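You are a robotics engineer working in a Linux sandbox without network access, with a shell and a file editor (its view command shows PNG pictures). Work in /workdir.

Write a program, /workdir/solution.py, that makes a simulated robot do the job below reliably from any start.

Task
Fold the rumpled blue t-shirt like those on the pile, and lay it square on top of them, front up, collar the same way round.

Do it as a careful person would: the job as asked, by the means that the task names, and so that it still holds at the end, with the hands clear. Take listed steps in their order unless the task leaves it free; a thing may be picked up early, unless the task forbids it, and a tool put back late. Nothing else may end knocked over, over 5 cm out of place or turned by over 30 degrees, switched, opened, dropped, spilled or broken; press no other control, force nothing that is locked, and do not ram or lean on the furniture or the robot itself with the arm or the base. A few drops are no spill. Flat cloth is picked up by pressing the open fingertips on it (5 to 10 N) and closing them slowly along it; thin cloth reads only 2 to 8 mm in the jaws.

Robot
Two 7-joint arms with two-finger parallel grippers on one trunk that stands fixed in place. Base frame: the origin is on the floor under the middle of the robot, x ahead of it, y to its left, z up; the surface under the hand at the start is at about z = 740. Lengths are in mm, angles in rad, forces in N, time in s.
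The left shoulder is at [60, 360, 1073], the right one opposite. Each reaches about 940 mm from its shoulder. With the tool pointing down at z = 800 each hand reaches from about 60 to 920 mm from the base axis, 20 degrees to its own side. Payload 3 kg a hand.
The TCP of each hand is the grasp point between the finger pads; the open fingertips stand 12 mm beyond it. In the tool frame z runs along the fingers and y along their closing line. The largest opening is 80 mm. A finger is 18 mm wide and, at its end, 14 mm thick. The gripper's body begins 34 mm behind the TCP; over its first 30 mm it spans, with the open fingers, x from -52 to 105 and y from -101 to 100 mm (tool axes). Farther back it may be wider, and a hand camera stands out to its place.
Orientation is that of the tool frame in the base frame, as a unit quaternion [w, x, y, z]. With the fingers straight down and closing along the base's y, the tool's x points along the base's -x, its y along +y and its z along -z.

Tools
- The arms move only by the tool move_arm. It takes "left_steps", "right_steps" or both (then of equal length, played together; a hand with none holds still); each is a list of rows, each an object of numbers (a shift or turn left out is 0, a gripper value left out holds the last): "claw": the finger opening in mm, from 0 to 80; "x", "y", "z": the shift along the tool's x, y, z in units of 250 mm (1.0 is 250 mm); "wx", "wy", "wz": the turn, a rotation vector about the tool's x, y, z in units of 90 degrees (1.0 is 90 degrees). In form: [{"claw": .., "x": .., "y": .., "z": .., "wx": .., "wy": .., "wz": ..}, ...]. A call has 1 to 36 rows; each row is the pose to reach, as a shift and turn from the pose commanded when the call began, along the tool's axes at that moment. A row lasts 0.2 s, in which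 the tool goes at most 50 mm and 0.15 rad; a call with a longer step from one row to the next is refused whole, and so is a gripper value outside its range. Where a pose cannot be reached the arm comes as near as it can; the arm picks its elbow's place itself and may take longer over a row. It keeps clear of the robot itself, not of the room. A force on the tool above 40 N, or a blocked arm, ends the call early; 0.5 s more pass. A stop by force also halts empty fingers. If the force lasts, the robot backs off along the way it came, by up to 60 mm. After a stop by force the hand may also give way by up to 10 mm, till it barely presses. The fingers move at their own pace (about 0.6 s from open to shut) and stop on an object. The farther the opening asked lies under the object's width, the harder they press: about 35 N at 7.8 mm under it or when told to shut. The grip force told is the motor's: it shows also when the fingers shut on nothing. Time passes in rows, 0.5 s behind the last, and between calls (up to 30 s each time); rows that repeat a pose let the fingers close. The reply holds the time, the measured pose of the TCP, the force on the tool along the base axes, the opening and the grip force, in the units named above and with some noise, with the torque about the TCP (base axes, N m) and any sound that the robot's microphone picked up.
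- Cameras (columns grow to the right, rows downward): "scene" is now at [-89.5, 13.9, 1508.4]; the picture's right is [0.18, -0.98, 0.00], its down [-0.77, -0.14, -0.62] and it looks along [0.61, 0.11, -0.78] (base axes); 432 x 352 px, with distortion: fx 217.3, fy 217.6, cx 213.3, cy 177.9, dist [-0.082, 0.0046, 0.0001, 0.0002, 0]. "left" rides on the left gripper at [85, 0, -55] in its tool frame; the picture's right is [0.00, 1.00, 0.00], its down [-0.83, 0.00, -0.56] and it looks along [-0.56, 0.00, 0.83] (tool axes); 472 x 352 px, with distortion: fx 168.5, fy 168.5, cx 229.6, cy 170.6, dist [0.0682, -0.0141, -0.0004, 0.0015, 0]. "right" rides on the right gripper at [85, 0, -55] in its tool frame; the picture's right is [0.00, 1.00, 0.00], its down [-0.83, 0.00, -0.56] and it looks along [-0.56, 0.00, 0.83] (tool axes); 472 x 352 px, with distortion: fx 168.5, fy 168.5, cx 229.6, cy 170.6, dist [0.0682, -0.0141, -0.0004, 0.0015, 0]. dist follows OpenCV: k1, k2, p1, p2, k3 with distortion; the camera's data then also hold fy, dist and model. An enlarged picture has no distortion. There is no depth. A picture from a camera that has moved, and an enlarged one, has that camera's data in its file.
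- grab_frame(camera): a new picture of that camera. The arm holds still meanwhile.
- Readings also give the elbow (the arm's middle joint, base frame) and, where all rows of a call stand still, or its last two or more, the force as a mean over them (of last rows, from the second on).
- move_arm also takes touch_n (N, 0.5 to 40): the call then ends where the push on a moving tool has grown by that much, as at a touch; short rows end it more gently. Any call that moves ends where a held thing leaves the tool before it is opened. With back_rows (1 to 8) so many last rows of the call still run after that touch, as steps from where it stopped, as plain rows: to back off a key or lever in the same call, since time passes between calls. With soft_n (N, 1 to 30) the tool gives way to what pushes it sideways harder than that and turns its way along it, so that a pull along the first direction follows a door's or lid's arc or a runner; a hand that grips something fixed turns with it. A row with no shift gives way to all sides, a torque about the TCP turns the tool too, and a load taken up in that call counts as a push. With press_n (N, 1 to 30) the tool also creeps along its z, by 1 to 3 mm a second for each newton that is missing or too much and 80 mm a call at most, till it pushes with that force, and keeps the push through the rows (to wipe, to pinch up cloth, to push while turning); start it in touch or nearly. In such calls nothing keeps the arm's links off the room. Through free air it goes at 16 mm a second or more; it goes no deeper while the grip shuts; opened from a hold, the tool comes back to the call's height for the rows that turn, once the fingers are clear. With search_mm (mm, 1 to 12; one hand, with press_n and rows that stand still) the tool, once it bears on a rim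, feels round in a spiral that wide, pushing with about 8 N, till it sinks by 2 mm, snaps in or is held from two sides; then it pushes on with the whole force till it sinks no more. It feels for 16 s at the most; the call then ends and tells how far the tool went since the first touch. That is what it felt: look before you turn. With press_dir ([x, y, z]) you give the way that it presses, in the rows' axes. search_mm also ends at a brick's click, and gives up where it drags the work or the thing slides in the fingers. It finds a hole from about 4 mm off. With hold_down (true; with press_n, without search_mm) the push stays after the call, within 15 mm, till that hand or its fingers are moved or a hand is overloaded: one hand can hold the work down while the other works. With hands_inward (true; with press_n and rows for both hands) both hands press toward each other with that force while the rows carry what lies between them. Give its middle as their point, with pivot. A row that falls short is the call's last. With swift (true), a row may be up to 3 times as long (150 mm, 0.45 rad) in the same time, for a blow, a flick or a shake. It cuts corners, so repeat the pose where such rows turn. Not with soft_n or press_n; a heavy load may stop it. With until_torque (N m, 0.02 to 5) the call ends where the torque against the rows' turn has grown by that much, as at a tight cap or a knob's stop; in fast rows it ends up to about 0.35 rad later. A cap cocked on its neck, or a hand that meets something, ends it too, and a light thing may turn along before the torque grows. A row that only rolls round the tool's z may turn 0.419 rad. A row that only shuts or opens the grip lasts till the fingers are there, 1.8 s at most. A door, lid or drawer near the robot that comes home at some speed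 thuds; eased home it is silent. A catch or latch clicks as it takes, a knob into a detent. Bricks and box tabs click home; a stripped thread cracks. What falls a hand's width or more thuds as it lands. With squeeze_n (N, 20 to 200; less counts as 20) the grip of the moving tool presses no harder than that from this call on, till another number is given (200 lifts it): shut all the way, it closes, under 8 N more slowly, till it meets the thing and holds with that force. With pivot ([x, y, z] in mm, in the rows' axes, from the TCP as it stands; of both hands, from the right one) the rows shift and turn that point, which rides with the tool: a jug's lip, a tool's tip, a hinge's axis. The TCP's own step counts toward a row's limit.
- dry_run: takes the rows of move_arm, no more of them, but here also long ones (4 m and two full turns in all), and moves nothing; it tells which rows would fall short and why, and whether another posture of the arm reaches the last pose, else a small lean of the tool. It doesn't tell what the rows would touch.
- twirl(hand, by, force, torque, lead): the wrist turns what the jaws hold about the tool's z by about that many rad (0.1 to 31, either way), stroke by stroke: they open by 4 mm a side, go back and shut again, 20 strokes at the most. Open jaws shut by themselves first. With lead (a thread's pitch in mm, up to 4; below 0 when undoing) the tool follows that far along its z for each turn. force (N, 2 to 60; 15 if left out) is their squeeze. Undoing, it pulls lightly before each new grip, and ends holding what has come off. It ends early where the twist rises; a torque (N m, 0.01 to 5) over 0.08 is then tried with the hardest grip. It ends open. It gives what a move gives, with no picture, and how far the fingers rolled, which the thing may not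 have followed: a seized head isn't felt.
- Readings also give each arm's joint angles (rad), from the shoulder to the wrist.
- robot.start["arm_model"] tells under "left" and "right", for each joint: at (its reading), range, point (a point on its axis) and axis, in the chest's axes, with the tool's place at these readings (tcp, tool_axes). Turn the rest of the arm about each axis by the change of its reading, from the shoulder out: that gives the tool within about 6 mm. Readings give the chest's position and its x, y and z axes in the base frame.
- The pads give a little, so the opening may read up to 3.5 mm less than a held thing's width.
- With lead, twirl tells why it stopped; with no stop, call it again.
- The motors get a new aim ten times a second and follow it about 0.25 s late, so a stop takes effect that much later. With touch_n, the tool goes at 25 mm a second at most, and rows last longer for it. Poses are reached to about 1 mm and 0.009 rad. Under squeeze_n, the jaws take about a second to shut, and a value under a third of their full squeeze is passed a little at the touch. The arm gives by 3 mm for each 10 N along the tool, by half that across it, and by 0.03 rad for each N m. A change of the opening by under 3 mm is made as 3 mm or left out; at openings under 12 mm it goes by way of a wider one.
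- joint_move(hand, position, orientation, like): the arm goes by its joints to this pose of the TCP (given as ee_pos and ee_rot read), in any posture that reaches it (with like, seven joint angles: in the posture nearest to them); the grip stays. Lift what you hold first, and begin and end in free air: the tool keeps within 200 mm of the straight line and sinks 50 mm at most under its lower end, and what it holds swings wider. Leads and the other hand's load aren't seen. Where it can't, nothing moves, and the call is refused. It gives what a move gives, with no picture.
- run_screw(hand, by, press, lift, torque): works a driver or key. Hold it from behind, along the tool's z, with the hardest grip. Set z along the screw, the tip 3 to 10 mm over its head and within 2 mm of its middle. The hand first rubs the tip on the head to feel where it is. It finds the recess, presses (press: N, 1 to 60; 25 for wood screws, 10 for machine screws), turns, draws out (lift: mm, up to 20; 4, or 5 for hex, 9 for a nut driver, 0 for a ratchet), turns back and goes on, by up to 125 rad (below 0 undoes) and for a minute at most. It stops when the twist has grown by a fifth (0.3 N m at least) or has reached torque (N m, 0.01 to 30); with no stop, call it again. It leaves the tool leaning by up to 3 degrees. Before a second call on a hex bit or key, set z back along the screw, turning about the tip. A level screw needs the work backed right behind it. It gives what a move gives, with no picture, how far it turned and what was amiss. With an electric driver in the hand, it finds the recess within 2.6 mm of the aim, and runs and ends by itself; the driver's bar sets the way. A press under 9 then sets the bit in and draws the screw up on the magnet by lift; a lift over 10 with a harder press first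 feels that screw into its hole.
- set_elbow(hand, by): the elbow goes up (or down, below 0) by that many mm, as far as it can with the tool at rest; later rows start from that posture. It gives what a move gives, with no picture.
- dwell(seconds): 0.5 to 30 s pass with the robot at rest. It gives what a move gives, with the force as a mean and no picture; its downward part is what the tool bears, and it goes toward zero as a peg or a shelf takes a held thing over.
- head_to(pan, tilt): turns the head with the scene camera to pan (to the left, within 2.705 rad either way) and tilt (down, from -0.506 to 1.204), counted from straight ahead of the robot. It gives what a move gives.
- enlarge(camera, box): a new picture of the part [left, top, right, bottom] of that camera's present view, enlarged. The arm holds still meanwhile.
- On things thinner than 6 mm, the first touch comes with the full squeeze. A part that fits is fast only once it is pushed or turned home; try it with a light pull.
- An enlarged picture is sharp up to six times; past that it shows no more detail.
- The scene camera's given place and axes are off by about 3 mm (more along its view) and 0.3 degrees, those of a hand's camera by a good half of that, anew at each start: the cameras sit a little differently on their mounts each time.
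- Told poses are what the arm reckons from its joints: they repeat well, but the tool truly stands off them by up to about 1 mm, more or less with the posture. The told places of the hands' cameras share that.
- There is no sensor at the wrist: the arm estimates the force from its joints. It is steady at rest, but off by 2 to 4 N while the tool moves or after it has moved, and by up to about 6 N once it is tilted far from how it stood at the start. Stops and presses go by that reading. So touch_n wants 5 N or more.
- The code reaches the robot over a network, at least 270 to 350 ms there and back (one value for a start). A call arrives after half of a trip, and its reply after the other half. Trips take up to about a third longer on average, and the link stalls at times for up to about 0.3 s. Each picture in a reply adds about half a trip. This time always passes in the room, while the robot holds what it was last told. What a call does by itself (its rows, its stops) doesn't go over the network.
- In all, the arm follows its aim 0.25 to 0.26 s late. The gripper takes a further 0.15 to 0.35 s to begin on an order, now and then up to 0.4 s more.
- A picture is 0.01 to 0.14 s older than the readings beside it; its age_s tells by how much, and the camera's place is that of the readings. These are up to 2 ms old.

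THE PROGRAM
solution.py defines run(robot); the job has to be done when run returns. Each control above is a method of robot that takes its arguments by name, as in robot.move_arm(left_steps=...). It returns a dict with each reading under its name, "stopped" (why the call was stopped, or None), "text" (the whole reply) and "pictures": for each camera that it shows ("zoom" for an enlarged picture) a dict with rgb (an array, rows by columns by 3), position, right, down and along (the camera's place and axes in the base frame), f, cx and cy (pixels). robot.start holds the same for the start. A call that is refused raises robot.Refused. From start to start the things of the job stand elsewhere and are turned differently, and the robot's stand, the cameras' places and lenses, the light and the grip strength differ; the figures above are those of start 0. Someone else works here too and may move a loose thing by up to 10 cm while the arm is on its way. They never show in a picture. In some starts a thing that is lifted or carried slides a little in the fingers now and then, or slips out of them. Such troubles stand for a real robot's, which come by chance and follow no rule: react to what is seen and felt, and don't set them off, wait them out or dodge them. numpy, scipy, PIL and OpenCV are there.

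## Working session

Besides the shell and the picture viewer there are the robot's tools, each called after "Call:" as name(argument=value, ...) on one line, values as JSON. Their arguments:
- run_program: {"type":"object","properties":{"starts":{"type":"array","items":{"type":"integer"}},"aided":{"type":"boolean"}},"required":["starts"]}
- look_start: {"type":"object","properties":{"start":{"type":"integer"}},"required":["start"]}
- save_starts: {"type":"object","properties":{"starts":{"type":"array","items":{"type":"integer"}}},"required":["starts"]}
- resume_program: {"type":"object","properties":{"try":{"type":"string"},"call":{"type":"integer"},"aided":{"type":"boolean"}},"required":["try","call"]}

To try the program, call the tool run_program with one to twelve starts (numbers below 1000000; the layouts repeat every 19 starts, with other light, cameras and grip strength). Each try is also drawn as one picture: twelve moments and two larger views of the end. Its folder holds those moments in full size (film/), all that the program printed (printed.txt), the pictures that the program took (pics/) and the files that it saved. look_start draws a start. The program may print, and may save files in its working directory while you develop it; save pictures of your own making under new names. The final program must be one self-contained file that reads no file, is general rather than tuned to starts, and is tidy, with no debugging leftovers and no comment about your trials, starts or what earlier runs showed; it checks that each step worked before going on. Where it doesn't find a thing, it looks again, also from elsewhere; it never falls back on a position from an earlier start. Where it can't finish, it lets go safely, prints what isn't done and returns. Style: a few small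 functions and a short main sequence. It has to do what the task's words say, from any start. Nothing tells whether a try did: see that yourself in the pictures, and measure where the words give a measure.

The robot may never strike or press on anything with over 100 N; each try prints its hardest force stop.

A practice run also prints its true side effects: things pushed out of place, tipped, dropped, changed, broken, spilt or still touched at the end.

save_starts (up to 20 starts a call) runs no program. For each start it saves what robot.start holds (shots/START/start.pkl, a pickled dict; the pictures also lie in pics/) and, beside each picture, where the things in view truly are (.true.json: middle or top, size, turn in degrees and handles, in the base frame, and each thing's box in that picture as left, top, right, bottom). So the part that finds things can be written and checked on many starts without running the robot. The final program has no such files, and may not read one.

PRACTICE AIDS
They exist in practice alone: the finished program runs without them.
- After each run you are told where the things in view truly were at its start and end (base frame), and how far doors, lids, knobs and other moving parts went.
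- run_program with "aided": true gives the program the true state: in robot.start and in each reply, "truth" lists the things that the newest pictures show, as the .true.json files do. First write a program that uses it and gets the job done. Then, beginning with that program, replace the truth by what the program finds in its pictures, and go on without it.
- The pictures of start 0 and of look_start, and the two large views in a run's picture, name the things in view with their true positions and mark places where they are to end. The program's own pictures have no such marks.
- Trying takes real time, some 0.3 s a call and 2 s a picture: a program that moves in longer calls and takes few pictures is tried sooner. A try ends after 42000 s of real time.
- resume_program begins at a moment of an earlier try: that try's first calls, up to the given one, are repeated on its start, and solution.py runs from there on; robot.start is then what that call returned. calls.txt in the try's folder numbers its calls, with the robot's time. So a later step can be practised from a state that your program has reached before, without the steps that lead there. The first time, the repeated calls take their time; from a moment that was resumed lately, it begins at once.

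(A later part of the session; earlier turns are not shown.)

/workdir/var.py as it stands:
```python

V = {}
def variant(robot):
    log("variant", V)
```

View /workdir/tmp/a.png

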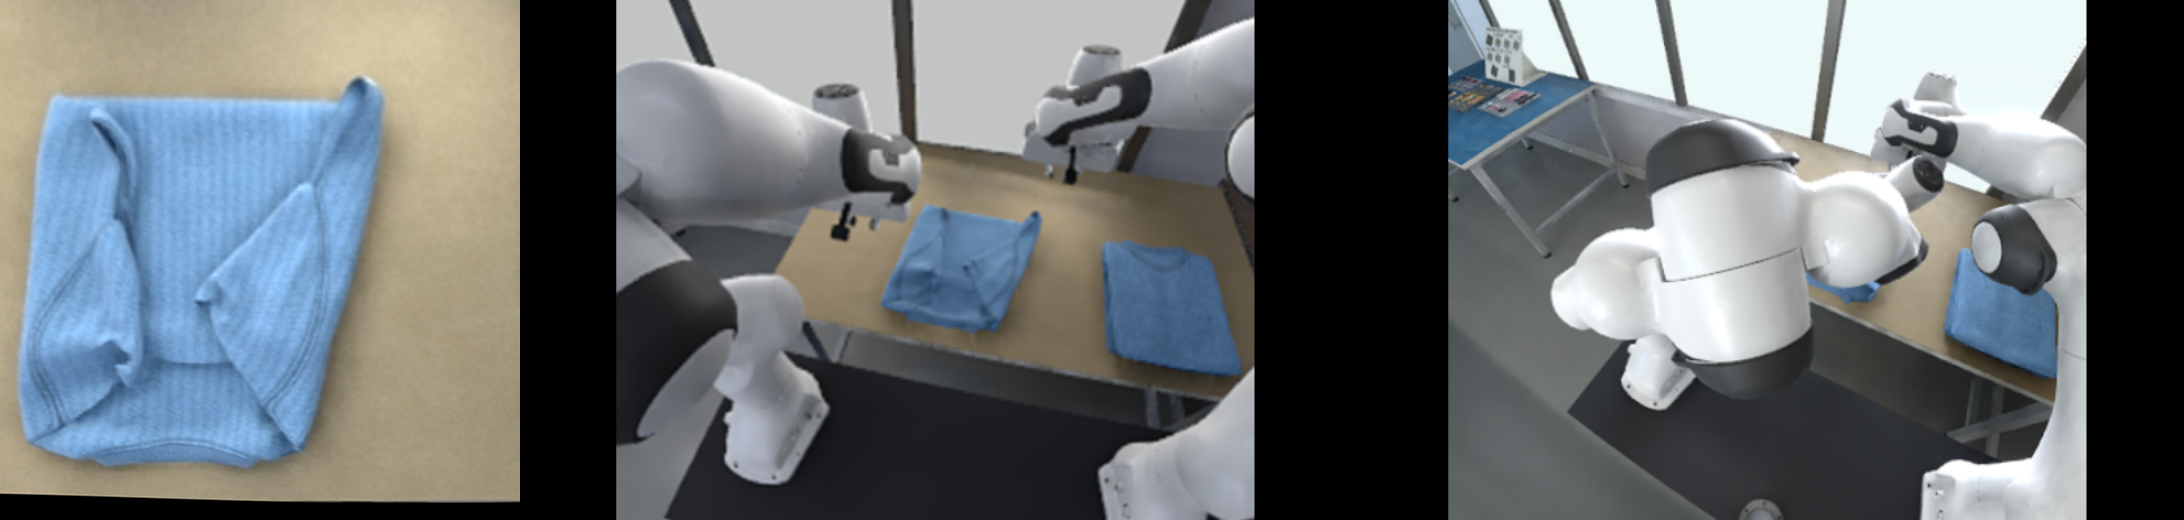

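```bash
cd /workdir; ls; wc -l main.py var.py dev.py; cat main.py
```

```text
__pycache__
both.sh
both2.sh
both3.sh
both4.sh
core.py
dev.py
ex
fin.py
kin.py
lib.py
main.py
mk.sh
mkp.sh
pics
relief.py
runs
sh.py
sheet.py
shots
show.sh
solution.py
start0
steps.py
sum.py
surveys.py
t1.py
t2.py
tmp
tr.sh
var.py
  641 main.py
    4 var.py
   70 dev.py
  715 total
"""Folds the rumpled t-shirt like those on the pile and lays it on top of them.

The shirt is shaken out by its hem and laid on its front. The hem and then the two sides are
folded onto its back, and the packet is turned over onto the pile. Lengths in mm, angles in degrees.
"""
from contextlib import suppress
from functools import partial

import cv2
import numpy as np
from scipy import ndimage
from scipy.spatial.transform import Rotation

HANDS = ("left", "right")
SIDE = {"left": 1, "right": -1}
SHOULDER = {"left": np.array([60.0, 360.0, 1073.0]), "right": np.array([60.0, -360.0, 1073.0])}
EASY_POSTURE = [0.25, -0.1, 0.05, 2.0, 0.0, 1.5, 0.3]
DOWN = np.diag([-1.0, 1.0, -1.0])
TABLE = 740.0
PILE = 39.0  # height of the pile over the table
UPRIGHT, LEANING = (-24, 40), (-24, -20)  # pitches allowed to a hand, and to one that reaches under the other arm
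TILT = {"left": -16.0, "right": -10.0}  # keeps the two grippers apart while they hold the packet
ROWS = 36
CELL = 2.0
GRID = np.stack(np.meshgrid(np.arange(150, 1150, CELL), np.arange(-800, 800, CELL), indexing="ij"), -1)


class Failed(Exception):
    """A step did not work."""


class Missed(Failed):
    """A step did not work, but can be tried again."""


def require(condition, otherwise, error=Failed):
    if not condition:
        raise error(otherwise)


def first_along(p, direction, good, otherwise):
    """The first good point within 60 mm on the way from p."""
    found = next(filter(good, (p + d * unit(direction) for d in range(0, 61, 2))), None)
    require(found is not None, otherwise)
    return found


def unit(v):
    return np.asarray(v, float) / np.linalg.norm(v)


def left_of(v):
    return np.array([-v[1], v[0]])


def heading(v):
    return np.degrees(np.arctan2(v[1], v[0]))


def at(p, height):
    return np.array([p[0], p[1], TABLE + height])


# ---------------------------------------------------------------- poses

def tool(yaw, pitch=0.0, roll=0.0):
    """Fingers down and turned by yaw, then swung toward the tool's own x by pitch and its y by roll."""
    swing = Rotation.from_rotvec(np.stack([-np.asarray(roll), pitch, 0 * pitch], -1), degrees=True)
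    return Rotation.from_euler("z", yaw, degrees=True).as_matrix() @ DOWN @ swing.as_matrix()


def strain(hand, p, rot):
    """How far the wrist would lie outside its range of distances from the shoulder."""
    d = p - 207 * rot[..., 2] - SHOULDER[hand]
    along = (d * rot[..., 2]).sum(-1)
    span = np.hypot(np.sqrt((d * d).sum(-1) - along ** 2) - 88, along)
    return np.maximum(0, np.maximum(span - 700, 250 - span))


def pose(hand, p, yaw, pitches=(-70, 70), rolls=(-70, 70), liked=(0, 0)):
    """The pose with the fingertips at p that is within reach and leans most nearly as liked."""
    a, b = np.meshgrid(np.arange(pitches[0], pitches[1] + 1, 2.0), np.arange(rolls[0], rolls[1] + 1, 2.0))
    a, b = a.ravel(), b.ravel()
    rots = tool(yaw, a, b)
    places = p - 12 * rots[..., 2]
    best = np.argmin(strain(hand, places, rots) + 0.1 * np.hypot(a - liked[0], b - liked[1]))
    return places[best], rots[best]


def spot(hand, p, height, yaw, pitches=UPRIGHT):
    """The pose whose two fingertips are level and that high over p."""
    place, rot = pose(hand, at(p, height), yaw, pitches, (0, 0))
    return place + [0, 0, 9 * abs(rot[2, 0])], rot


def view_pose(p, height=460):
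    """The pose that puts a hand's camera over p."""
    rot = tool(0, 15.0, 0.0)
    return at(p, height) - rot @ [85, 0, -55], rot


def eased(track):
    """The track averaged over a second, about one swing of the hanging packet, which it then leaves still."""
    padded = track[:1] * 4 + track + track[-1:] * 4
    parts = [zip(*padded[i:i + 5]) for i in range(len(track) + 4)]
    return [(np.mean(places, 0), Rotation.from_matrix(np.array(rots)).mean().as_matrix()) for places, rots in parts]


class Arms:
    """The two arms, moved by poses (place, axes) in the base frame."""

    def __init__(self, robot):
        self.robot, self.state = robot, robot.start

    def now(self, hand):
        w, x, y, z = self.state[hand + "_ee_rot"]
        return np.array(self.state[hand + "_ee_pos"]), Rotation.from_quat([x, y, z, w]).as_matrix()

    def rows(self, hand, track, claws):
        p0, r0 = self.now(hand)
        rows = []
        for (p, rot), claw in zip(track, claws):
            step = [*(r0.T @ (p - p0) / 250), *(Rotation.from_matrix(r0.T @ rot).as_rotvec() / (np.pi / 2))]
            rows.append(dict(zip(("x", "y", "z", "wx", "wy", "wz"), map(float, step))))
            if claw is not None:
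                rows[-1]["claw"] = float(claw)
        return rows

    def play(self, tracks, claws=(None,) * ROWS, **options):
        """One call: each hand follows its track, a pose for each row."""
        self.state = self.robot.move_arm(**{h + "_steps": self.rows(h, t, claws) for h, t in tracks.items()}, **options)
        miss = max(np.linalg.norm(self.now(h)[0] - t[-1][0]) for h, t in tracks.items())
        require(miss < 25, self.state["stopped"] or "a hand fell %.0f mm short of its place" % miss)

    def go(self, *stations, claw=None, step=45.0, rest=0, ease=False):
        """Take the hands through the stations, each a pose for every hand that is to move."""
        tracks = {h: [self.now(h)] for h in stations[0]}
        for station in stations:
            legs = {h: (*tracks[h][-1], p, Rotation.from_matrix(tracks[h][-1][1].T @ rot).as_rotvec())
                    for h, (p, rot) in station.items()}
            n = 1 + int(max(max(np.linalg.norm(p - p0) / step, np.linalg.norm(w) / 0.135) for p0, _, p, w in legs.values()))
            for h, (p0, r0, p, w) in legs.items():
                tracks[h] += [(p0 + (p - p0) * k, r0 @ Rotation.from_rotvec(w * k).as_matrix()) for k in np.arange(1, n + 1) / n]
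        tracks = {h: (eased(t) if ease else t)[1:] + t[-1:] * rest for h, t in tracks.items()}
        for i in range(0, max(map(len, tracks.values())), ROWS):
            self.play({h: t[i:i + ROWS] for h, t in tracks.items()}, [claw] * ROWS)

    def shifted(self, hands, by):
        return {h: (self.now(h)[0] + by, self.now(h)[1]) for h in hands}

    def claw(self, hands, openings, **options):
        self.play({h: [self.now(h)] * len(openings) for h in hands}, openings, **options)

    def holds(self, hand, least=1.2):
        return least <= self.state[hand + "_opening"] < 15

    def check_hold(self, error, least=1.2):
        for h in HANDS:
            require(self.holds(h, least), "the %s hand does not hold the cloth" % h, error)

    def relax(self, hand):
        """Untwist the arm where that is possible, with the hand where it is."""
        if np.abs(np.subtract(self.state[hand + "_joint angles"], EASY_POSTURE))[[0, 2, 4]].max() > 0.6:
            with suppress(self.robot.Refused):
                self.state = self.robot.joint_move(hand=hand, position=list(self.state[hand + "_ee_pos"]),
                                                   orientation=list(self.state[hand + "_ee_rot"]), like=EASY_POSTURE)

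    def picture(self, camera):
        return self.robot.grab_frame(camera=camera)["pictures"][camera]


# ---------------------------------------------------------------- pictures

def project(pic, points):
    d = points - pic["position"]
    depth = np.maximum(d @ pic["along"], 1.0)
    x, y = d @ pic["right"] / depth, d @ pic["down"] / depth
    k1, k2, p1, p2, k3 = pic.get("dist", np.zeros(5))
    r2 = np.minimum(x * x + y * y, 4.0)
    bend = 1 + k1 * r2 + k2 * r2 ** 2 + k3 * r2 ** 3
    x, y = x * bend + 2 * p1 * x * y + p2 * (r2 + 2 * x * x), y * bend + p1 * (r2 + 2 * y * y) + 2 * p2 * x * y
    return pic["f"] * x + pic["cx"], pic.get("fy", pic["f"]) * y + pic["cy"]


def from_above(pic, height):
    """The picture redrawn on GRID for things that high over the table; black where it shows nothing."""
    u, v = project(pic, np.dstack([GRID, np.full(GRID.shape[:2], TABLE + height)]))
    return cv2.remap(pic["rgb"], u.astype(np.float32), v.astype(np.float32), cv2.INTER_LINEAR)


def blue_and_wood(view):
    """Masks of the blue cloth and of the wooden top, by a split of the colours that follows the light."""
    rgb = cv2.GaussianBlur(view.astype(np.float32), (0, 0), 0.8)
    tint = (rgb[..., 2] - rgb[..., 0]) / (rgb[..., 2] + rgb[..., 0] + 20)
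    lit = tint[rgb.sum(-1) > 150]
    blue, wood = np.percentile(lit, 97), np.percentile(lit, 10)
    share = (tint - wood) / (blue - wood)
    core = ndimage.binary_opening(share > np.where(rgb[..., 2] > 240, 0.5, 0.75), iterations=3)
    return ndimage.binary_dilation(core, iterations=4, mask=share > 0.5), (share < 0.25) & view.any(-1)


def patches(mask, least=15000):
    """The connected parts of a mask, each as an array of points, the largest first."""
    labels, _ = ndimage.label(ndimage.binary_fill_holes(mask))
    sizes = np.bincount(labels.ravel())[1:] * CELL ** 2
    return [GRID[labels == i + 1] for i in np.argsort(-sizes) if sizes[i] >= least]


def patch_at(mask, p):
    """The patch nearest to p, or None."""
    return min(patches(mask), key=lambda points: np.linalg.norm(points - p, axis=1).min(), default=None)


def tip(points, direction):
    """The point of a patch that lies farthest in this direction."""
    reach = points @ unit(direction)
    return points[reach > reach.max() - 3].mean(0)


class Box:
    """The rectangle round a patch; its axis v points away from the robot and u to the left."""

    def __init__(self, points):
        corners = cv2.boxPoints(cv2.minAreaRect(points.astype(np.float32))).astype(float)
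        self.v = unit(max((corners[i] - corners[i - 1] for i in range(4)), key=lambda e: unit(e)[0]))
        self.u, self.middle = left_of(self.v), corners.mean(0)
        self.length, self.width = np.ptp(points @ self.v), np.ptp(points @ self.u)

    def covers(self, points, margin):
        d = points - self.middle
        return (abs(d @ self.v) < self.length / 2 + margin) & (abs(d @ self.u) < self.width / 2 + margin)


def far_edge(points):
    """Ends and outward normal of the straight edge of a patch that lies away from the robot."""
    v = np.array([1.0, 0.0])
    for _ in range(2):
        along, across = points @ v, points @ left_of(v)
        lo, hi = np.percentile(across[along > along.max() - 60], [0.5, 99.5])
        places = np.linspace(lo + 25, hi - 25, 15)
        slope, offset = np.polyfit(places, [along[abs(across - a) < 4].max(initial=along.min()) for a in places], 1)
        ends = {h: a * left_of(v) + (offset + slope * a) * v for h, a in (("left", hi), ("right", lo))}
        v = -left_of(unit(ends["left"] - ends["right"]))
    return ends, v


def collar(points, v):
    """The middle between the two tips of the collar, at the end of the patch opposite to v."""
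    end = points[points @ v < (points @ v).min() + 45]
    across = (end - end.mean(0)) @ left_of(v)
    return np.mean([tip(end[abs(across - 60 * s) < 37], -v + 0.12 * s * left_of(v)) for s in (1, -1)], axis=0)


class Scene:
    """What was last seen: the shirt's patch, the pile's box and the x of the table's near edge."""

    def __init__(self, arms):
        self.arms, self.shirt, self.centre, self.pile, self.edge = arms, None, None, None, None

    def overview(self):
        """Find everything with the scene camera; the head is turned other ways until both things show."""
        self.arms.go({h: view_pose(np.array([500, SIDE[h] * 250])) for h in HANDS})
        for turn in (None, (0, 0.9), (-0.4, 0.9), (0.4, 0.9), (0, 0.65)):
            if turn:
                self.arms.state = self.arms.robot.head_to(pan=turn[0], tilt=turn[1])
            blue, wood = blue_and_wood(from_above(self.arms.picture("scene"), 10))
            found, tops = patches(blue), patches(ndimage.binary_opening(wood, iterations=4))
            boxes = [box for box in map(Box, found[1:]) if 300 < box.length < 460 and 230 < box.width < 370]
            if boxes and tops:
                self.shirt, self.pile, top = found[0], boxes[0], tops[0]
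                self.centre = np.array([self.shirt[:, 0].min() + 150, self.shirt[:, 1].mean()])
                top = top[abs(top[:, 1] - self.centre[1]) < 200]
                self.edge = np.median([top[top[:, 1] == y, 0].min() for y in np.unique(top[:, 1])])
                log("overview", turn, self.centre, self.pile.middle, self.pile.length, self.pile.width, self.edge)  #D
                return
        raise Failed("the shirt and the pile are not both to be seen")

    def survey(self):
        """See the shirt closely, each half with the hand above it; follow it if it lies elsewhere."""
        for height in (460, 460, 520):
            self.arms.go({h: view_pose(self.centre + [0, SIDE[h] * 200], height) for h in HANDS}, rest=1)
            for h in HANDS:
                self.arms.relax(h)
            views = [from_above(self.arms.picture(h), 10) for h in HANDS]
            mask = np.where(GRID[..., 1] > self.centre[1], *[blue_and_wood(view)[0] for view in views])
            self.view = np.where((GRID[..., 1] > self.centre[1])[..., None], *views); self.mask = mask  #D
            self.shirt = patch_at(mask & ~self.pile.covers(GRID, 8), self.centre)
            if self.shirt is not None:
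                centre = np.array([self.shirt[:, 0].min() + 160, self.shirt[:, 1].mean()])
                if (abs(centre - self.centre) < (45, 90)).all():
                    return
                log("RECENTRE", self.centre, centre)  #D
                self.centre = centre
        raise Failed("the shirt is not to be found on the table")

    def look_at_pile(self, height):
        """The box round the pile and what lies on it, seen from straight above."""
        for aside in ([-20, 0], [-60, 60]):
            self.arms.go({"right": view_pose(self.pile.middle + aside)}, rest=1)
            view = from_above(self.arms.picture("right"), height)  #D
            draw("pile", view, blue_and_wood(view)[0])  #D
            found = patch_at(blue_and_wood(view)[0], self.pile.middle)  #D
            #R found = patch_at(blue_and_wood(from_above(self.arms.picture("right"), height))[0], self.pile.middle)
            if found is not None:
                return Box(found)
        raise Failed("the pile is not to be seen")

    def check_unmoved(self, places):
        """With the hands over their places, see that the shirt still lies there as surveyed."""
        known = np.zeros(GRID.shape[:2], bool)
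        known[tuple(np.round((self.shirt - GRID[0, 0]) / CELL).astype(int).T)] = True
        inside, outside = ndimage.binary_erosion(known, iterations=8), ~ndimage.binary_dilation(known, iterations=10)
        for h, p in places.items():
            blue, wood = blue_and_wood(from_above(self.arms.picture(h), 8))
< truncated lines 351-385 >
... * 90, pitch[h], -SIDE[h] * roll)
            station[h] = at(pins[h], height) + SIDE[h] * opening / 2 * rot[:, 1] - 12 * rot[:, 2], rot
        return station

    pitch = {h: min(np.arange(TILT[h], -19, -2), key=lambda a: strain(h, *closing(8, 8, dict.fromkeys(HANDS, a))[h]))
             for h in HANDS}
    arms.go(closing(120, 62, pitch), claw=62, rest=1)
    scene.check_unmoved(pins)
    arms.go(closing(55, 62, pitch), closing(13, 62, pitch), step=25)
    openings = [62] * 5 + [56, 50, 44, 37, 31, 25, 19, 12, 6, 0, 0, 0]
    arms.play({h: [closing(13, max(o, 8), pitch)[h] for o in openings] for h in HANDS}, openings, press_n=9)
    if max(arms.state[h + "_opening"] for h in HANDS) > 12:
        arms.claw(HANDS, [0] * 3)
    lift_off(arms)
    arms.check_hold(Missed, 5.5)


def wipe_off(arms, stations):
    """Open, wipe the held edge flat and rise; shutting the fingers then tells if cloth came along."""
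    for opening in (44, 60, 76):
        arms.claw(HANDS, [opening - 20] * 2)
        arms.go(*stations[1:-1], claw=opening, step=12)
        arms.go(stations[-1])
        arms.claw(HANDS, [0])
        if not any(map(arms.holds, HANDS)):
            return
        log("MISSED hooked")  #D
        arms.go(stations[0], step=25)
    raise Failed("the cloth clings to the fingers")


def let_go(arms, scene):
    """Open the fingers, draw them out of the cloth, raise each hand on its own side and look at the shirt."""
    arms.claw(HANDS, [35] * 2)
    arms.go({h: (arms.now(h)[0] - 60 * arms.now(h)[1][:, 2], arms.now(h)[1]) for h in HANDS}, step=30)
    arms.go({h: pose(h, at((arms.now(h)[0][0], scene.centre[1] + SIDE[h] * 200), 200), 0) for h in HANDS})
    scene.survey()


# ---------------------------------------------------------------- the steps

def spread_and_fold_hem(arms, scene, extra):
    """Hang the shirt by its hem, lay it out on its front with the collar near, and fold the hem back."""
    edge, pile = scene.edge, scene.pile
    corners = {h: tip(scene.shirt, (-1, SIDE[h])) for h in HANDS}
    draw("start", scene.view, scene.mask, corners.values())  #D
    u = unit(corners["left"] - corners["right"])
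    v, hem = -left_of(u), (corners["left"] + corners["right"]) / 2
    log("hem", np.linalg.norm(corners["left"] - corners["right"]), heading(v))  #D
    grips = {h: (corners[h] + (11 + extra) * unit(v - SIDE[h] * u), heading(v) + SIDE[h] * 45, UPRIGHT) for h in HANDS}
    pinch(arms, scene, grips, 40, 3)
    lane = max(pile.middle[1] + pile.width / 2 + 330, 70)

    def held(x, z, y=lane):
        return {h: pose(h, at((x, y + SIDE[h] * 225), z), SIDE[h] * 45, (-60, 60), (-60, 60)) for h in HANDS}

    arms.go(arms.shifted(HANDS, [20, 0, 40]))
    arms.check_hold(Missed)
    arms.go(held(hem[0] + 150, 290, (hem[1] + lane) / 2), held(hem[0] + 120, 680), held(edge - 25, 680), rest=2)
    scene.centre = np.array([edge + 200, lane])
    arms.check_hold(Failed)
    arms.go(held(edge - 15, 548), held(edge + 285, 408), held(edge + 530, 250))
    arms.check_hold(Failed)
    blue = blue_and_wood(from_above(arms.picture("scene"), 3))[0]
    laid = patch_at(blue & (GRID[..., 0] > edge - 10) & (abs(GRID[..., 1] - lane) < 120), (edge + 120, lane))
    require(laid is not None, "the collar is not to be seen on the table")
    neck = laid[:, 0].min()
    log("edge", edge, "neck", neck - edge, "lane", lane)  #D
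    arms.go(held(edge + 420, 258), held(neck + 256, 168), held(neck + 138, 48), held(neck + 122, 13), step=35)
    scene.centre = np.array([neck + 170, lane])
    let_go(arms, scene)
    ends, v = far_edge(scene.shirt)
    length, width = np.ptp(scene.shirt @ v), np.linalg.norm(ends["left"] - ends["right"])
    require(abs(length - pile.length) < 50 and width > 1.3 * pile.width, "the shirt does not lie flat with its hem folded")


def draw_in(arms, scene, side, line):
    """Where the far end of a folded side lies outside its line, stroke the flap inward."""
    ends, v = far_edge(scene.shirt)
    out = SIDE[side] * left_of(v)
    excess = (ends[side] - line) @ out
    log("excess", side, excess)  #D
    if 8 < excess < 55:
        start = ends[side] - 30 * out - 65 * v
        over, *stroke, clear = [{side: spot(side, start - x * out, z, heading(-out))}
                                for x, z in ((0, 90), (0, 11), (1.5 * excess, 11), (1.5 * excess, 90))]
        arms.go(over, claw=60)
        arms.go(*stroke, step=15)
        arms.go(clear)
        scene.survey()


def fold_side(arms, scene, extra, side):
    """Fold one side and its sleeve onto the shirt's back."""
    shirt = scene.shirt
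    ends, v = far_edge(shirt)
    s, other = SIDE[side], HANDS[side == "left"]
    out = s * left_of(v)
    line = collar(shirt, v) + 141 * out
    log(side, "length", np.ptp(shirt @ v), "v", heading(v), "neck", collar(shirt, v), "ends", np.array([(ends[h] - collar(shirt, v)) @ left_of(v) for h in HANDS]), "out", np.array([((shirt - collar(shirt, v)) @ left_of(v) * k).max() for k in (1, -1)]))  #D
    sleeve = tip(shirt, out - 0.3 * v)

    def free(p):
        return not scene.pile.covers(p, 38) and strain(other, *spot(other, p, 3, heading(v) + s * 50, LEANING)) < 12

    cuff = first_along(sleeve - (14 + extra) * unit(out - 0.7 * v), -out - 0.4 * v, free, "the sleeve is out of reach")
    grips = {side: (ends[side] - (10 + extra) * out - 18 * v, 0, UPRIGHT), other: (cuff, s * 50, LEANING)}
    log("cuff", np.linalg.norm(cuff - sleeve))  #D
    draw("side", scene.view, scene.mask, [g[0] for g in grips.values()] + [sleeve], [(line - 400 * v, line + 400 * v)])  #D

    def swung(angle):
        station = {}
        for h, (p, yaw, pitches) in grips.items():
            radius, part = (p - line) @ out, angle / np.pi
            place = p - out * (radius - (radius - (35 if h == side else 16) * part) * np.cos(angle)) - 3 * part * v
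            height = 3 + min(0.8 * radius, 120) * np.sin(angle) + 18 * part
            duck = 0.17 * max(height - 25, 0) if h == other else 0
            station[h] = spot(h, place, height, heading(v) + yaw * np.cos(angle), np.subtract(pitches, duck))
        return station

    aside = spot(other, np.array([sleeve[0], line[1] - s * 200]), 200, heading(v) + s * 50, LEANING)
    arms.go({side: spot(side, grips[side][0], 150, heading(v)), other: aside})
    pinch(arms, scene, {h: (p, heading(v) + yaw, pitches) for h, (p, yaw, pitches) in grips.items()}, 42, 6)
    if V.get("miss") and not extra: raise Missed("test")  #D
    arms.go(*map(swung, np.linspace(0, np.pi, 9)[1:]))
    arms.check_hold(Failed)
    let_go(arms, scene)
    draw_in(arms, scene, side, line)
    require(((scene.shirt - line) @ out).max() < 45, "the %s side still sticks out" % side)


def packet_held(half, p, height, v, lean=0, rolls=(-70, 70)):
    """Both hands on the packet's folded end, half its span to either side of p and facing v."""
    return {h: pose(h, at(p + SIDE[h] * half * left_of(v), height), heading(v) - SIDE[h] * 90,
                    (-70, TILT[h]), rolls, (TILT[h], SIDE[h] * lean)) for h in HANDS}


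def lift_packet(arms, held, grip, v, length):
    """Raise the packet, then trail its collar end toward the robot, which takes the curl out of it."""
    def hanging(x, lift):
        return held(np.array([x, grip[1]]), length + lift, v, 20)

    rise = [held(grip - x * v, z, v, lean) for x, z, lean in ((15, 70, -20), (110, 250, -10), (70, length + 70, 0))]
    arms.go(*rise, hanging(750, 60), hanging(750, 10), step=42, ease=True)
    arms.go(hanging(660, -50), hanging(590, -50), hanging(580, 90), step=35)
    arms.check_hold(Failed)


def lay_down(arms, held, far, near, v, hang):
    """Bring the hanging packet over the pile's far edge, lay it down toward the near one and let go."""
    arms.go(arms.shifted(HANDS, [100, 0, 0]), held(far - 70 * v, hang + 48, v, 20), held(far, hang + 20, v, 20),
            step=42, rest=1, ease=True)
    arms.check_hold(Failed)
    snap(arms, "hover", far[0] - 100, far[0] + 60, far[1] - 200, far[1] + 200, 400)  #D
    shares = (0.05, 0.05), (0.19, 0.17), (0.5, 0.455), (0.715, 0.67), (0.875, 0.895), (0.935, 0.99), (1, 1)
    path = [(far + (near - far) * x, hang - (hang - PILE - 22) * z) for x, z in shares]
    arms.go(*[held(p, z, v, 20) for p, z in path[:3]], *[held(p, z, v, 0, (0, 0)) for p, z in path[3:]], step=25)
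    arms.check_hold(Failed)
    wipe = [held(near - x * v, PILE + z, v, 0, (0, 0)) for x, z in ((0, 22), (6, 21), (60, 21))]
    wipe_off(arms, wipe + [held(near - 60 * v, PILE + 75, v, -10)])
    arms.go(held(near + 50 * v, PILE + 150, v), held(near + 130 * v, 340, v), claw=50)


def touching(pile, a, b, height):
    """The right fingertips that high over the pile, a ahead of its middle and b to the left."""
    return {"right": spot("right", pile.middle + a * pile.v + b * pile.u, PILE + height, heading(pile.v))}


def tug(arms, pile, a, b):
    """Press on the back of the neck and slide it home; it lies a too far ahead and b too far to the left."""
    arms.go(*[touching(pile, 145 + a, b, z) for z in (90, 30, 8)], claw=36, step=30)
    shares = [1] * 4 + list(np.linspace(1, -0.6, 9))
    arms.play({"right": [touching(pile, 145 + a * k, b * k, 8)["right"] for k in shares]}, press_n=6)
    lift_off(arms)
    arms.go(touching(pile, 145, 0, 90))


def stack(arms, scene, extra):
    """Take the packet by its folded end and turn it over onto the pile."""
    shirt = scene.shirt
    ends, v = far_edge(shirt)
    draw("package", scene.view, scene.mask, ends.values()); b = Box(shirt); log("package", b.length, b.width, np.linalg.norm(ends["left"] - ends["right"]), "edges", [[round(s * (s * (shirt - collar(shirt, v)) @ left_of(v))[abs((shirt - collar(shirt, v)) @ v - a) < 4].max()) for a in (70, 130, 200, 270, 330)] for s in (1, -1)])  #D
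    pile = scene.pile = scene.look_at_pile(28)
    log("pile", scene.pile.middle, heading(scene.pile.v), scene.pile.length, scene.pile.width)  #D
    pins = {h: ends[h] - SIDE[h] * 37 * left_of(v) - (43 + extra) * v for h in HANDS}
    grip = (pins["left"] + pins["right"]) / 2
    held = partial(packet_held, np.linalg.norm(pins["left"] - grip) + 3)
    length, skew = np.array([v, left_of(v)]) @ (grip - collar(shirt, v))
    require(abs(skew) < 35, "the collar is not in the middle of the packet")
    hang = PILE + length + 20

    def reached(p):
        return strain("left", *held(p, hang, pile.v)["left"]) < 16

    home, near = pile.middle + 174 * pile.v - 2 * pile.u, pile.middle - (130 - 3 * extra) * pile.v
    far = first_along(home, SHOULDER["left"][:2] - home, reached, "the pile is out of reach")
    clamp(arms, scene, pins, v)
    log("length", length, "skew", -skew, "far", far - pile.middle)  #D
    lift_packet(arms, held, grip, v, length)
    lay_down(arms, held, far, near, pile.v, hang)
    arms.go({"left": view_pose(np.array([450, 250])), "right": view_pose(pile.middle)})
    require(overhang(pile, scene.look_at_pile(45)) < 60, "the shirt did not come to lie on the pile")
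    if np.linalg.norm(far - home) > 7:
        relief(arms, pile, "relief_0")  #D
        tug(arms, pile, (far - home) @ pile.v, (far - home) @ pile.u)


def overhang(pile, whole):
    """How far the outline of the pile with the shirt on it passes that of the pile before."""
    d = whole.middle - pile.middle
    log("done", d, whole.length, whole.width)  #D
    return max(abs(d @ pile.v) + (whole.length - pile.length) / 2, abs(d @ pile.u) + (whole.width - pile.width) / 2)


def smooth(arms, pile):
    """Stroke the folded end flat, then pat down the wave behind it and the bulges over the sleeves."""
    for b in (0, 88, -88):
        over, *stroke = [touching(pile, a, b, z) for a, z in ((-135, 62), (-141, 24), (-178, 15), (-180, 15), (-180, 62))]
        arms.go(over, over, claw=33)
        arms.go(*stroke, step=15)
    wave = [(-118, -88), (-118, 0), (-118, 88)]
    for a, b in wave + [(a, 82) for a in range(-70, 120, 45)] + [(a, -82) for a in range(110, -80, -45)]:
        over, close, down = [touching(pile, a, b, z) for z in (57, 20, 12)]
        arms.go(over, over, close, down, down, over, step=48)


def nudge(arms, pile, s):
    """Nudge one side of the shirt flush with the pile; s is 1 for the left side and -1 for the right."""
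    def beside(a, gap, height=1):
        place = pile.middle + s * (a * pile.v + (pile.width / 2 + 9 + gap) * pile.u)
        return {"right": spot("right", place, PILE + height, heading(pile.v) + 90, (8 * s, 40))}

    arms.go(beside(-120, 45, 110), claw=26)
    arms.go(*[beside(a, gap) for a in (-120, -40, 40, 120) for gap in (45, 20, 0, 0, 45)], beside(120, 45, 110))


def neaten(arms, scene, extra):
    """Make the stacked shirt smooth and square, and see that it does not stand over the pile."""
    pile = scene.pile
    relief(arms, pile, "relief_a")  #D
    smooth(arms, pile)
    for s in SIDE.values():
        nudge(arms, pile, s)
    over = overhang(pile, scene.look_at_pile(45))
    snap(arms, "done", pile.middle[0] - 220, pile.middle[0] + 220, pile.middle[1] - 180, pile.middle[1] + 180, 60)  #D
    relief(arms, pile, "relief_c")  #D
    require(over < 30, "the shirt stands %.0f mm over the pile's edge" % over)


def attempt(step, arms, scene):
    """Do a step; after a miss it looks anew and takes a little more cloth."""
    for extra in (0, 4, 8):
        try:
            return step(arms, scene, extra)
        except Missed as miss:
            log("MISSED", miss)  #D
            reason = miss
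            let_go(arms, scene)
    raise reason


def give_up(arms, scene):
    """Set down on the table whatever is held, then open and raise the hands."""
    holding = [h for h in HANDS if arms.holds(h)]
    with suppress(Failed, arms.robot.Refused):
        if holding and min(arms.now(h)[0][2] for h in holding) > TABLE + 100:
            for height in (450, 40):
                arms.go({h: pose(h, at(scene.centre + [100, SIDE[h] * 160], height), 0) for h in HANDS})
    with suppress(Failed, arms.robot.Refused):
        arms.claw(HANDS, [35] * 2)
        arms.go({h: (arms.now(h)[0] + [0, 0, max(TABLE + 200 - arms.now(h)[0][2], 0)], arms.now(h)[1]) for h in HANDS})


def run(robot):
    arms = Arms(robot)
    scene = Scene(arms)
    variant(robot)  #D
    to_do = [("lay the shirt out and fold its hem", spread_and_fold_hem),
             ("fold its left side", partial(fold_side, side="left")),
             ("fold its right side", partial(fold_side, side="right")),
             ("lay it on the pile", stack),
             ("make it smooth and square", neaten)]
    try:
        scene.overview()
        scene.survey()
        while to_do:
            attempt(to_do[0][1], arms, scene)
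            to_do.pop(0)
        print("The shirt lies folded on the pile.")
    except (Failed, robot.Refused) as reason:
        log(_tb.format_exc())  #D
        give_up(arms, scene)
        print("Not done: %s. Stopped because %s." % ("; ".join(name for name, _ in to_do), reason))
```

```bash
cd /workdir; sed -n 345,392p main.py; cat var.py; cat dev.py; cat ex/base62.py; cat mk.sh; cat fin.py; ls runs | tail -20; ls ex | tail -30
```

```text
    def closing(height, opening, pitch):
        station = {}
        for h in HANDS:
            roll = min(np.degrees(np.arcsin(8 / (opening + 14))), 18)
            rot = tool(heading(v) - SIDE[h] * 90, pitch[h], -SIDE[h] * roll)
            station[h] = at(pins[h], height) + SIDE[h] * opening / 2 * rot[:, 1] - 12 * rot[:, 2], rot
        return station

    pitch = {h: min(np.arange(TILT[h], -19, -2), key=lambda a: strain(h, *closing(8, 8, dict.fromkeys(HANDS, a))[h]))
             for h in HANDS}
    arms.go(closing(120, 62, pitch), claw=62, rest=1)
    scene.check_unmoved(pins)
    arms.go(closing(55, 62, pitch), closing(13, 62, pitch), step=25)
    openings = [62] * 5 + [56, 50, 44, 37, 31, 25, 19, 12, 6, 0, 0, 0]
    arms.play({h: [closing(13, max(o, 8), pitch)[h] for o in openings] for h in HANDS}, openings, press_n=9)
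    if max(arms.state[h + "_opening"] for h in HANDS) > 12:
        arms.claw(HANDS, [0] * 3)
    lift_off(arms)
    arms.check_hold(Missed, 5.5)


def wipe_off(arms, stations):
    """Open, wipe the held edge flat and rise; shutting the fingers then tells if cloth came along."""
    for opening in (44, 60, 76):
        arms.claw(HANDS, [opening - 20] * 2)
        arms.go(*stations[1:-1], claw=opening, step=12)
        arms.go(stations[-1])
        arms.claw(HANDS, [0])
        if not any(map(arms.holds, HANDS)):
            return
        log("MISSED hooked")  #D
        arms.go(stations[0], step=25)
    raise Failed("the cloth clings to the fingers")


def let_go(arms, scene):
    """Open the fingers, draw them out of the cloth, raise each hand on its own side and look at the shirt."""
    arms.claw(HANDS, [35] * 2)
    arms.go({h: (arms.now(h)[0] - 60 * arms.now(h)[1][:, 2], arms.now(h)[1]) for h in HANDS}, step=30)
    arms.go({h: pose(h, at((arms.now(h)[0][0], scene.centre[1] + SIDE[h] * 200), 200), 0) for h in HANDS})
    scene.survey()


# ---------------------------------------------------------------- the steps

def spread_and_fold_hem(arms, scene, extra):
    """Hang the shirt by its hem, lay it out on its front with the collar near, and fold the hem back."""
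    edge, pile = scene.edge, scene.pile

V = {}
def variant(robot):
    log("variant", V)


# ---------------------------------------------------------------- dev hooks
import time as _time, pickle as _pickle, traceback as _tb
_T0 = _time.time(); _N = [0]
def log(*a):
    with open("log.txt", "a") as f:
        print(*[np.round(x, 1).tolist() if isinstance(x, (np.ndarray, float, np.floating)) else x for x in a], file=f)

class Spy:
    def __init__(s, r): s.r = r; s.start = r.start; s.Refused = r.Refused; s.clock = r.start.get("clock", 0)
    def __getattr__(s, name):
        def call(**kw):
            out = getattr(s.r, name)(**kw); _N[0] += 1
            if "left_ee_pos" in out:
                s.clock = out["clock"]
                extra = out["text"].split("head pan, tilt")[-1].split("\n", 1)[1:] 
                log(f"#{_N[0]} {name} t={out['clock']:.1f}/{_time.time()-_T0:.0f}", *[f"{h[0]}{np.round(out[h+'_ee_pos']).astype(int).tolist()} F{out[h+'_wrist_force'][2]} o{out[h+'_opening']} q{np.round(out[h+'_joint angles'],1).tolist()}".replace(", ",",") for h in HANDS], *[e.replace("\n", " | ")[:300] for e in extra])
            if out.get("pictures") and out.get("truth"):
                t = out["truth"]; t = t if isinstance(t, list) else t["things"]
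                for x in t:
                    if x["name"] == "blue t-shirt":
                        d = str({k: v for k, v in x.items() if k not in ("name", "box")}).replace(".0", "").replace("'", "")
                        if d != s.__dict__.get("d"): log("   truth", d)
                        s.__dict__["d"] = d
            return out
        return call

def snap(arms, name, x0=230, x1=900, y0=-250, y1=500, h1=0):
    if not hasattr(arms, "scene0"): arms.scene0 = arms.picture("scene")
    u, v = project(arms.scene0, np.array([[x, y, z] for x in (x0, x1) for y in (y0, y1) for z in (TABLE, TABLE + h1)], float))
    p = arms.robot.enlarge(camera="scene", box=[int(max(u.min(), 0)), int(max(v.min(), 0)), int(min(u.max(), 432)), int(min(v.max(), 352))])["pictures"]["zoom"]
    _N[0] += 0
    cv2.imwrite(f"s{_N[0]:03d}_{name}.png", p["rgb"][..., ::-1].copy())
    return p

def draw(name, view, mask=None, marks=(), lines=()):
    o = view.copy()
    if mask is not None:
        cs, _ = cv2.findContours(mask.astype(np.uint8), cv2.RETR_LIST, cv2.CHAIN_APPROX_NONE); cv2.drawContours(o, cs, -1, (255, 0, 0), 1)
    px = lambda p: (int(round((p[1] - GRID[0, 0, 1]) / CELL)), int(round((p[0] - GRID[0, 0, 0]) / CELL)))
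    for p in marks: cv2.circle(o, px(p), 2, (255, 255, 0), -1)
    for a, b in lines: cv2.line(o, px(a), px(b), (0, 255, 0), 1)
    cv2.imwrite(f"v{_N[0]:03d}_{name}.png", np.ascontiguousarray(o[::-1, ::-1, ::-1]))

def zoom(arms, name, box=(130, 150, 330, 300)):
    ims = [arms.robot.enlarge(camera=h, box=list(box))["pictures"]["zoom"]["rgb"][..., ::-1] for h in HANDS]
    cv2.imwrite(f"z{_N[0]:03d}_{name}.png", np.hstack(ims))

def relief(arms, pile, name="relief"):
    """Pictures for an offline height map."""
    pics = []
    for dx, dy in ((-30, 110), (60, 0), (-30, -110), (-110, 0)):
        arms.go({"right": view_pose(pile.middle + [dx, dy], 480)}, rest=1)
        p, r = arms.now("right")
        cam = dict(position=p + r @ [85, 0, -55], right=r[:, 1], down=r @ [-0.83, 0, -0.56], along=r @ [-0.56, 0, 0.83], f=168.5, cx=232, cy=174)
        u, v = project(cam, np.array([[*(pile.middle + [a, b]), 800] for a in (-235, 235) for b in (-190, 190)]))
        pics.append(arms.robot.r.enlarge(camera="right", box=[int(max(u.min(), 0)), int(max(v.min(), 0)), int(min(u.max(), 472)), int(min(v.max(), 352))])["pictures"]["zoom"])
    _pickle.dump((pile.middle, [dict(p) for p in pics]), open(name + ".pkl", "wb"))

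def start_no(robot):
    return STARTS.get((round(float(robot.start["pictures"]["scene"]["f"]), 1), round(robot.start["left_ee_pos"][0])), -1)

_run = run
def run(robot):
    try:
        _run(Spy(robot))
    except Exception as e:
        log(_tb.format_exc()); print("EXC", repr(e)[:200])
STARTS = {(228.1, 511): 3, (229.0, 455): 39, (253.9, 463): 8, (205.6, 610): 5, (208.2, 528): 17, (212.1, 609): 62, (245.9, 485): 79, (248.3, 556): 77, (224.4, 513): 9, (254.7, 544): 89, (220.1, 611): 2, (215.9, 670): 70, (227.5, 613): 81, (229.5, 515): 11, (231.9, 628): 13, (237.3, 487): 6, (237.6, 457): 14, (219.1, 474): 19, (254.5, 641): 60, (225.4, 558): 24, (218.6, 542): 51, (217.7, 602): 41, (248.8, 595): 7, (217.3, 499): 0, (250.2, 495): 22, (240.7, 593): 20, (209.0, 462): 10, (228.7, 501): 18, (246.5, 512): 15, (215.3, 566): 43, (206.5, 601): 32, (247.5, 453): 58, (209.5, 639): 12, (250.2, 593): 16, (234.6, 554): 4, (243.0, 429): 1}

def box_of(c, size=(366, 290), yaw=1.0):
    v = np.array([np.cos(np.radians(yaw)), np.sin(np.radians(yaw))])
    return Box(np.array([np.array(c) + a * size[0] / 2 * v + b * size[1] / 2 * left_of(v) for a in (-1, 1) for b in (-1, 1)]))

def from_hover(robot, centre, near_a=130, wipe_path=((0, 22), (6, 21), (50, 21))):
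    arms = Arms(robot); scene = Scene(arms)
    arms.state = robot.dwell(seconds=0.5)
    pile = scene.pile = box_of(centre); v = pile.v
    tips = {h: arms.now(h)[0] + 12 * arms.now(h)[1][:, 2] for h in HANDS}
    mid = (tips["left"] + tips["right"]) / 2
    half = np.linalg.norm(tips["left"] - tips["right"]) / 2; far = mid[:2]; hang = mid[2] - TABLE - 20
    held = partial(packet_held, half); near = pile.middle - near_a * v
    shares = (0.05, 0.05), (0.19, 0.17), (0.5, 0.455), (0.715, 0.67), (0.875, 0.895), (0.935, 0.99), (1, 1)
    path = [(far + (near - far) * x, hang - (hang - PILE - 22) * z) for x, z in shares]
    arms.go(*[held(p, z, v, 20) for p, z in path[:3]], *[held(p, z, v, 0, (0, 0)) for p, z in path[3:]], step=25)
    release(arms, held, near, pile)
    return arms, scene, pile

def from_down(robot, centre):
    arms = Arms(robot); scene = Scene(arms)
    arms.state = robot.dwell(seconds=0.5)
    pile = scene.pile = box_of(centre)
    tips = {h: arms.now(h)[0] + 12 * arms.now(h)[1][:, 2] for h in HANDS}
    half = np.linalg.norm(tips["left"] - tips["right"]) / 2
    release(arms, partial(packet_held, half), (tips["left"] + tips["right"])[:2] / 2, pile)
    return arms, scene, pile

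def release(arms, held, near, pile):
    v = pile.v; Z = lambda n: zoom(arms, n, (60, 60, 400, 320))
    low = lambda x, z=21: held(near - x * v, PILE + z, v, 0, (0, 0))
    Z("down")
    if V["mode"] == "wide":
        arms.go(low(10), claw=44, rest=2); Z("open")
        arms.go(low(60), step=12); Z("wiped")
        arms.go(held(near - 60 * v, PILE + 75, v, -10)); Z("risen")
    elif V["mode"] == "old":
        for o in (24, 44):
            arms.claw(HANDS, [o] * 2); arms.go(low(6), low(50), step=12); Z("wiped"); arms.go(held(near - 50 * v, PILE + 75, v, -10)); Z("risen"); arms.claw(HANDS, [0])
            if not any(map(arms.holds, HANDS)): break
            arms.go(low(0, 22), step=25)
    else:
        wipe_off(arms, [low(0, 22), low(6), low(60), held(near - 60 * v, PILE + 75, v, -10)])
    arms.go(held(near + 50 * v, PILE + 150, v), held(near + 130 * v, 340, v), claw=50)
    arms.go({"left": view_pose(np.array([450, 250])), "right": view_pose(pile.middle)})

def S(arms, pile, n):
    arms.go({"right": view_pose(pile.middle)})
    snap(arms, n, pile.middle[0] - 220, pile.middle[0] + 220, pile.middle[1] - 180, pile.middle[1] + 180, 60)
    relief(arms, pile, "relief_" + n)

def strokes(arms, pile, lanes, path, claw=33):
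    for b in lanes:
        st = [{"right": spot("right", pile.middle + a * pile.v + b * pile.u, PILE + z, heading(pile.v))} for a, z in path]
        arms.go(st[0], st[0], claw=claw); arms.go(*st[1:], step=15)
#!/bin/bash
cd /workdir; cat main.py var.py $1 dev.py > solution.py; python3 -m py_compile solution.py
import re
out=[]
for l in open('/workdir/main.py').read().split('\n'):
    if l.rstrip().endswith('#D'): continue
    out.append(l.replace('#R ',''))
open('/workdir/solution.py','w').write('\n'.join(out))
050_start13
050_start131
050_start2
050_start8
051_start116
052_start13
053_start13
054_start13
055_start10
055_start114
055_start116
055_start117
055_start12
055_start123
055_start13
055_start16
055_start18
055_start32
055_start5
055_start51
e24.py
e25.py
e26.py
e27.py
e28.py
e3.py
e30.py
e31.py
e32.py
e33t.py
e34.py
e35.py
e4.py
e40.py
e41.py
e42.py
e43.py
e44.py
e45.py
e5.py
e6.py
fake.py
final_047.py
main_013.py
main_029.py
main_036.py
main_047.py
main_v22.py
q1.py
q2.py
```

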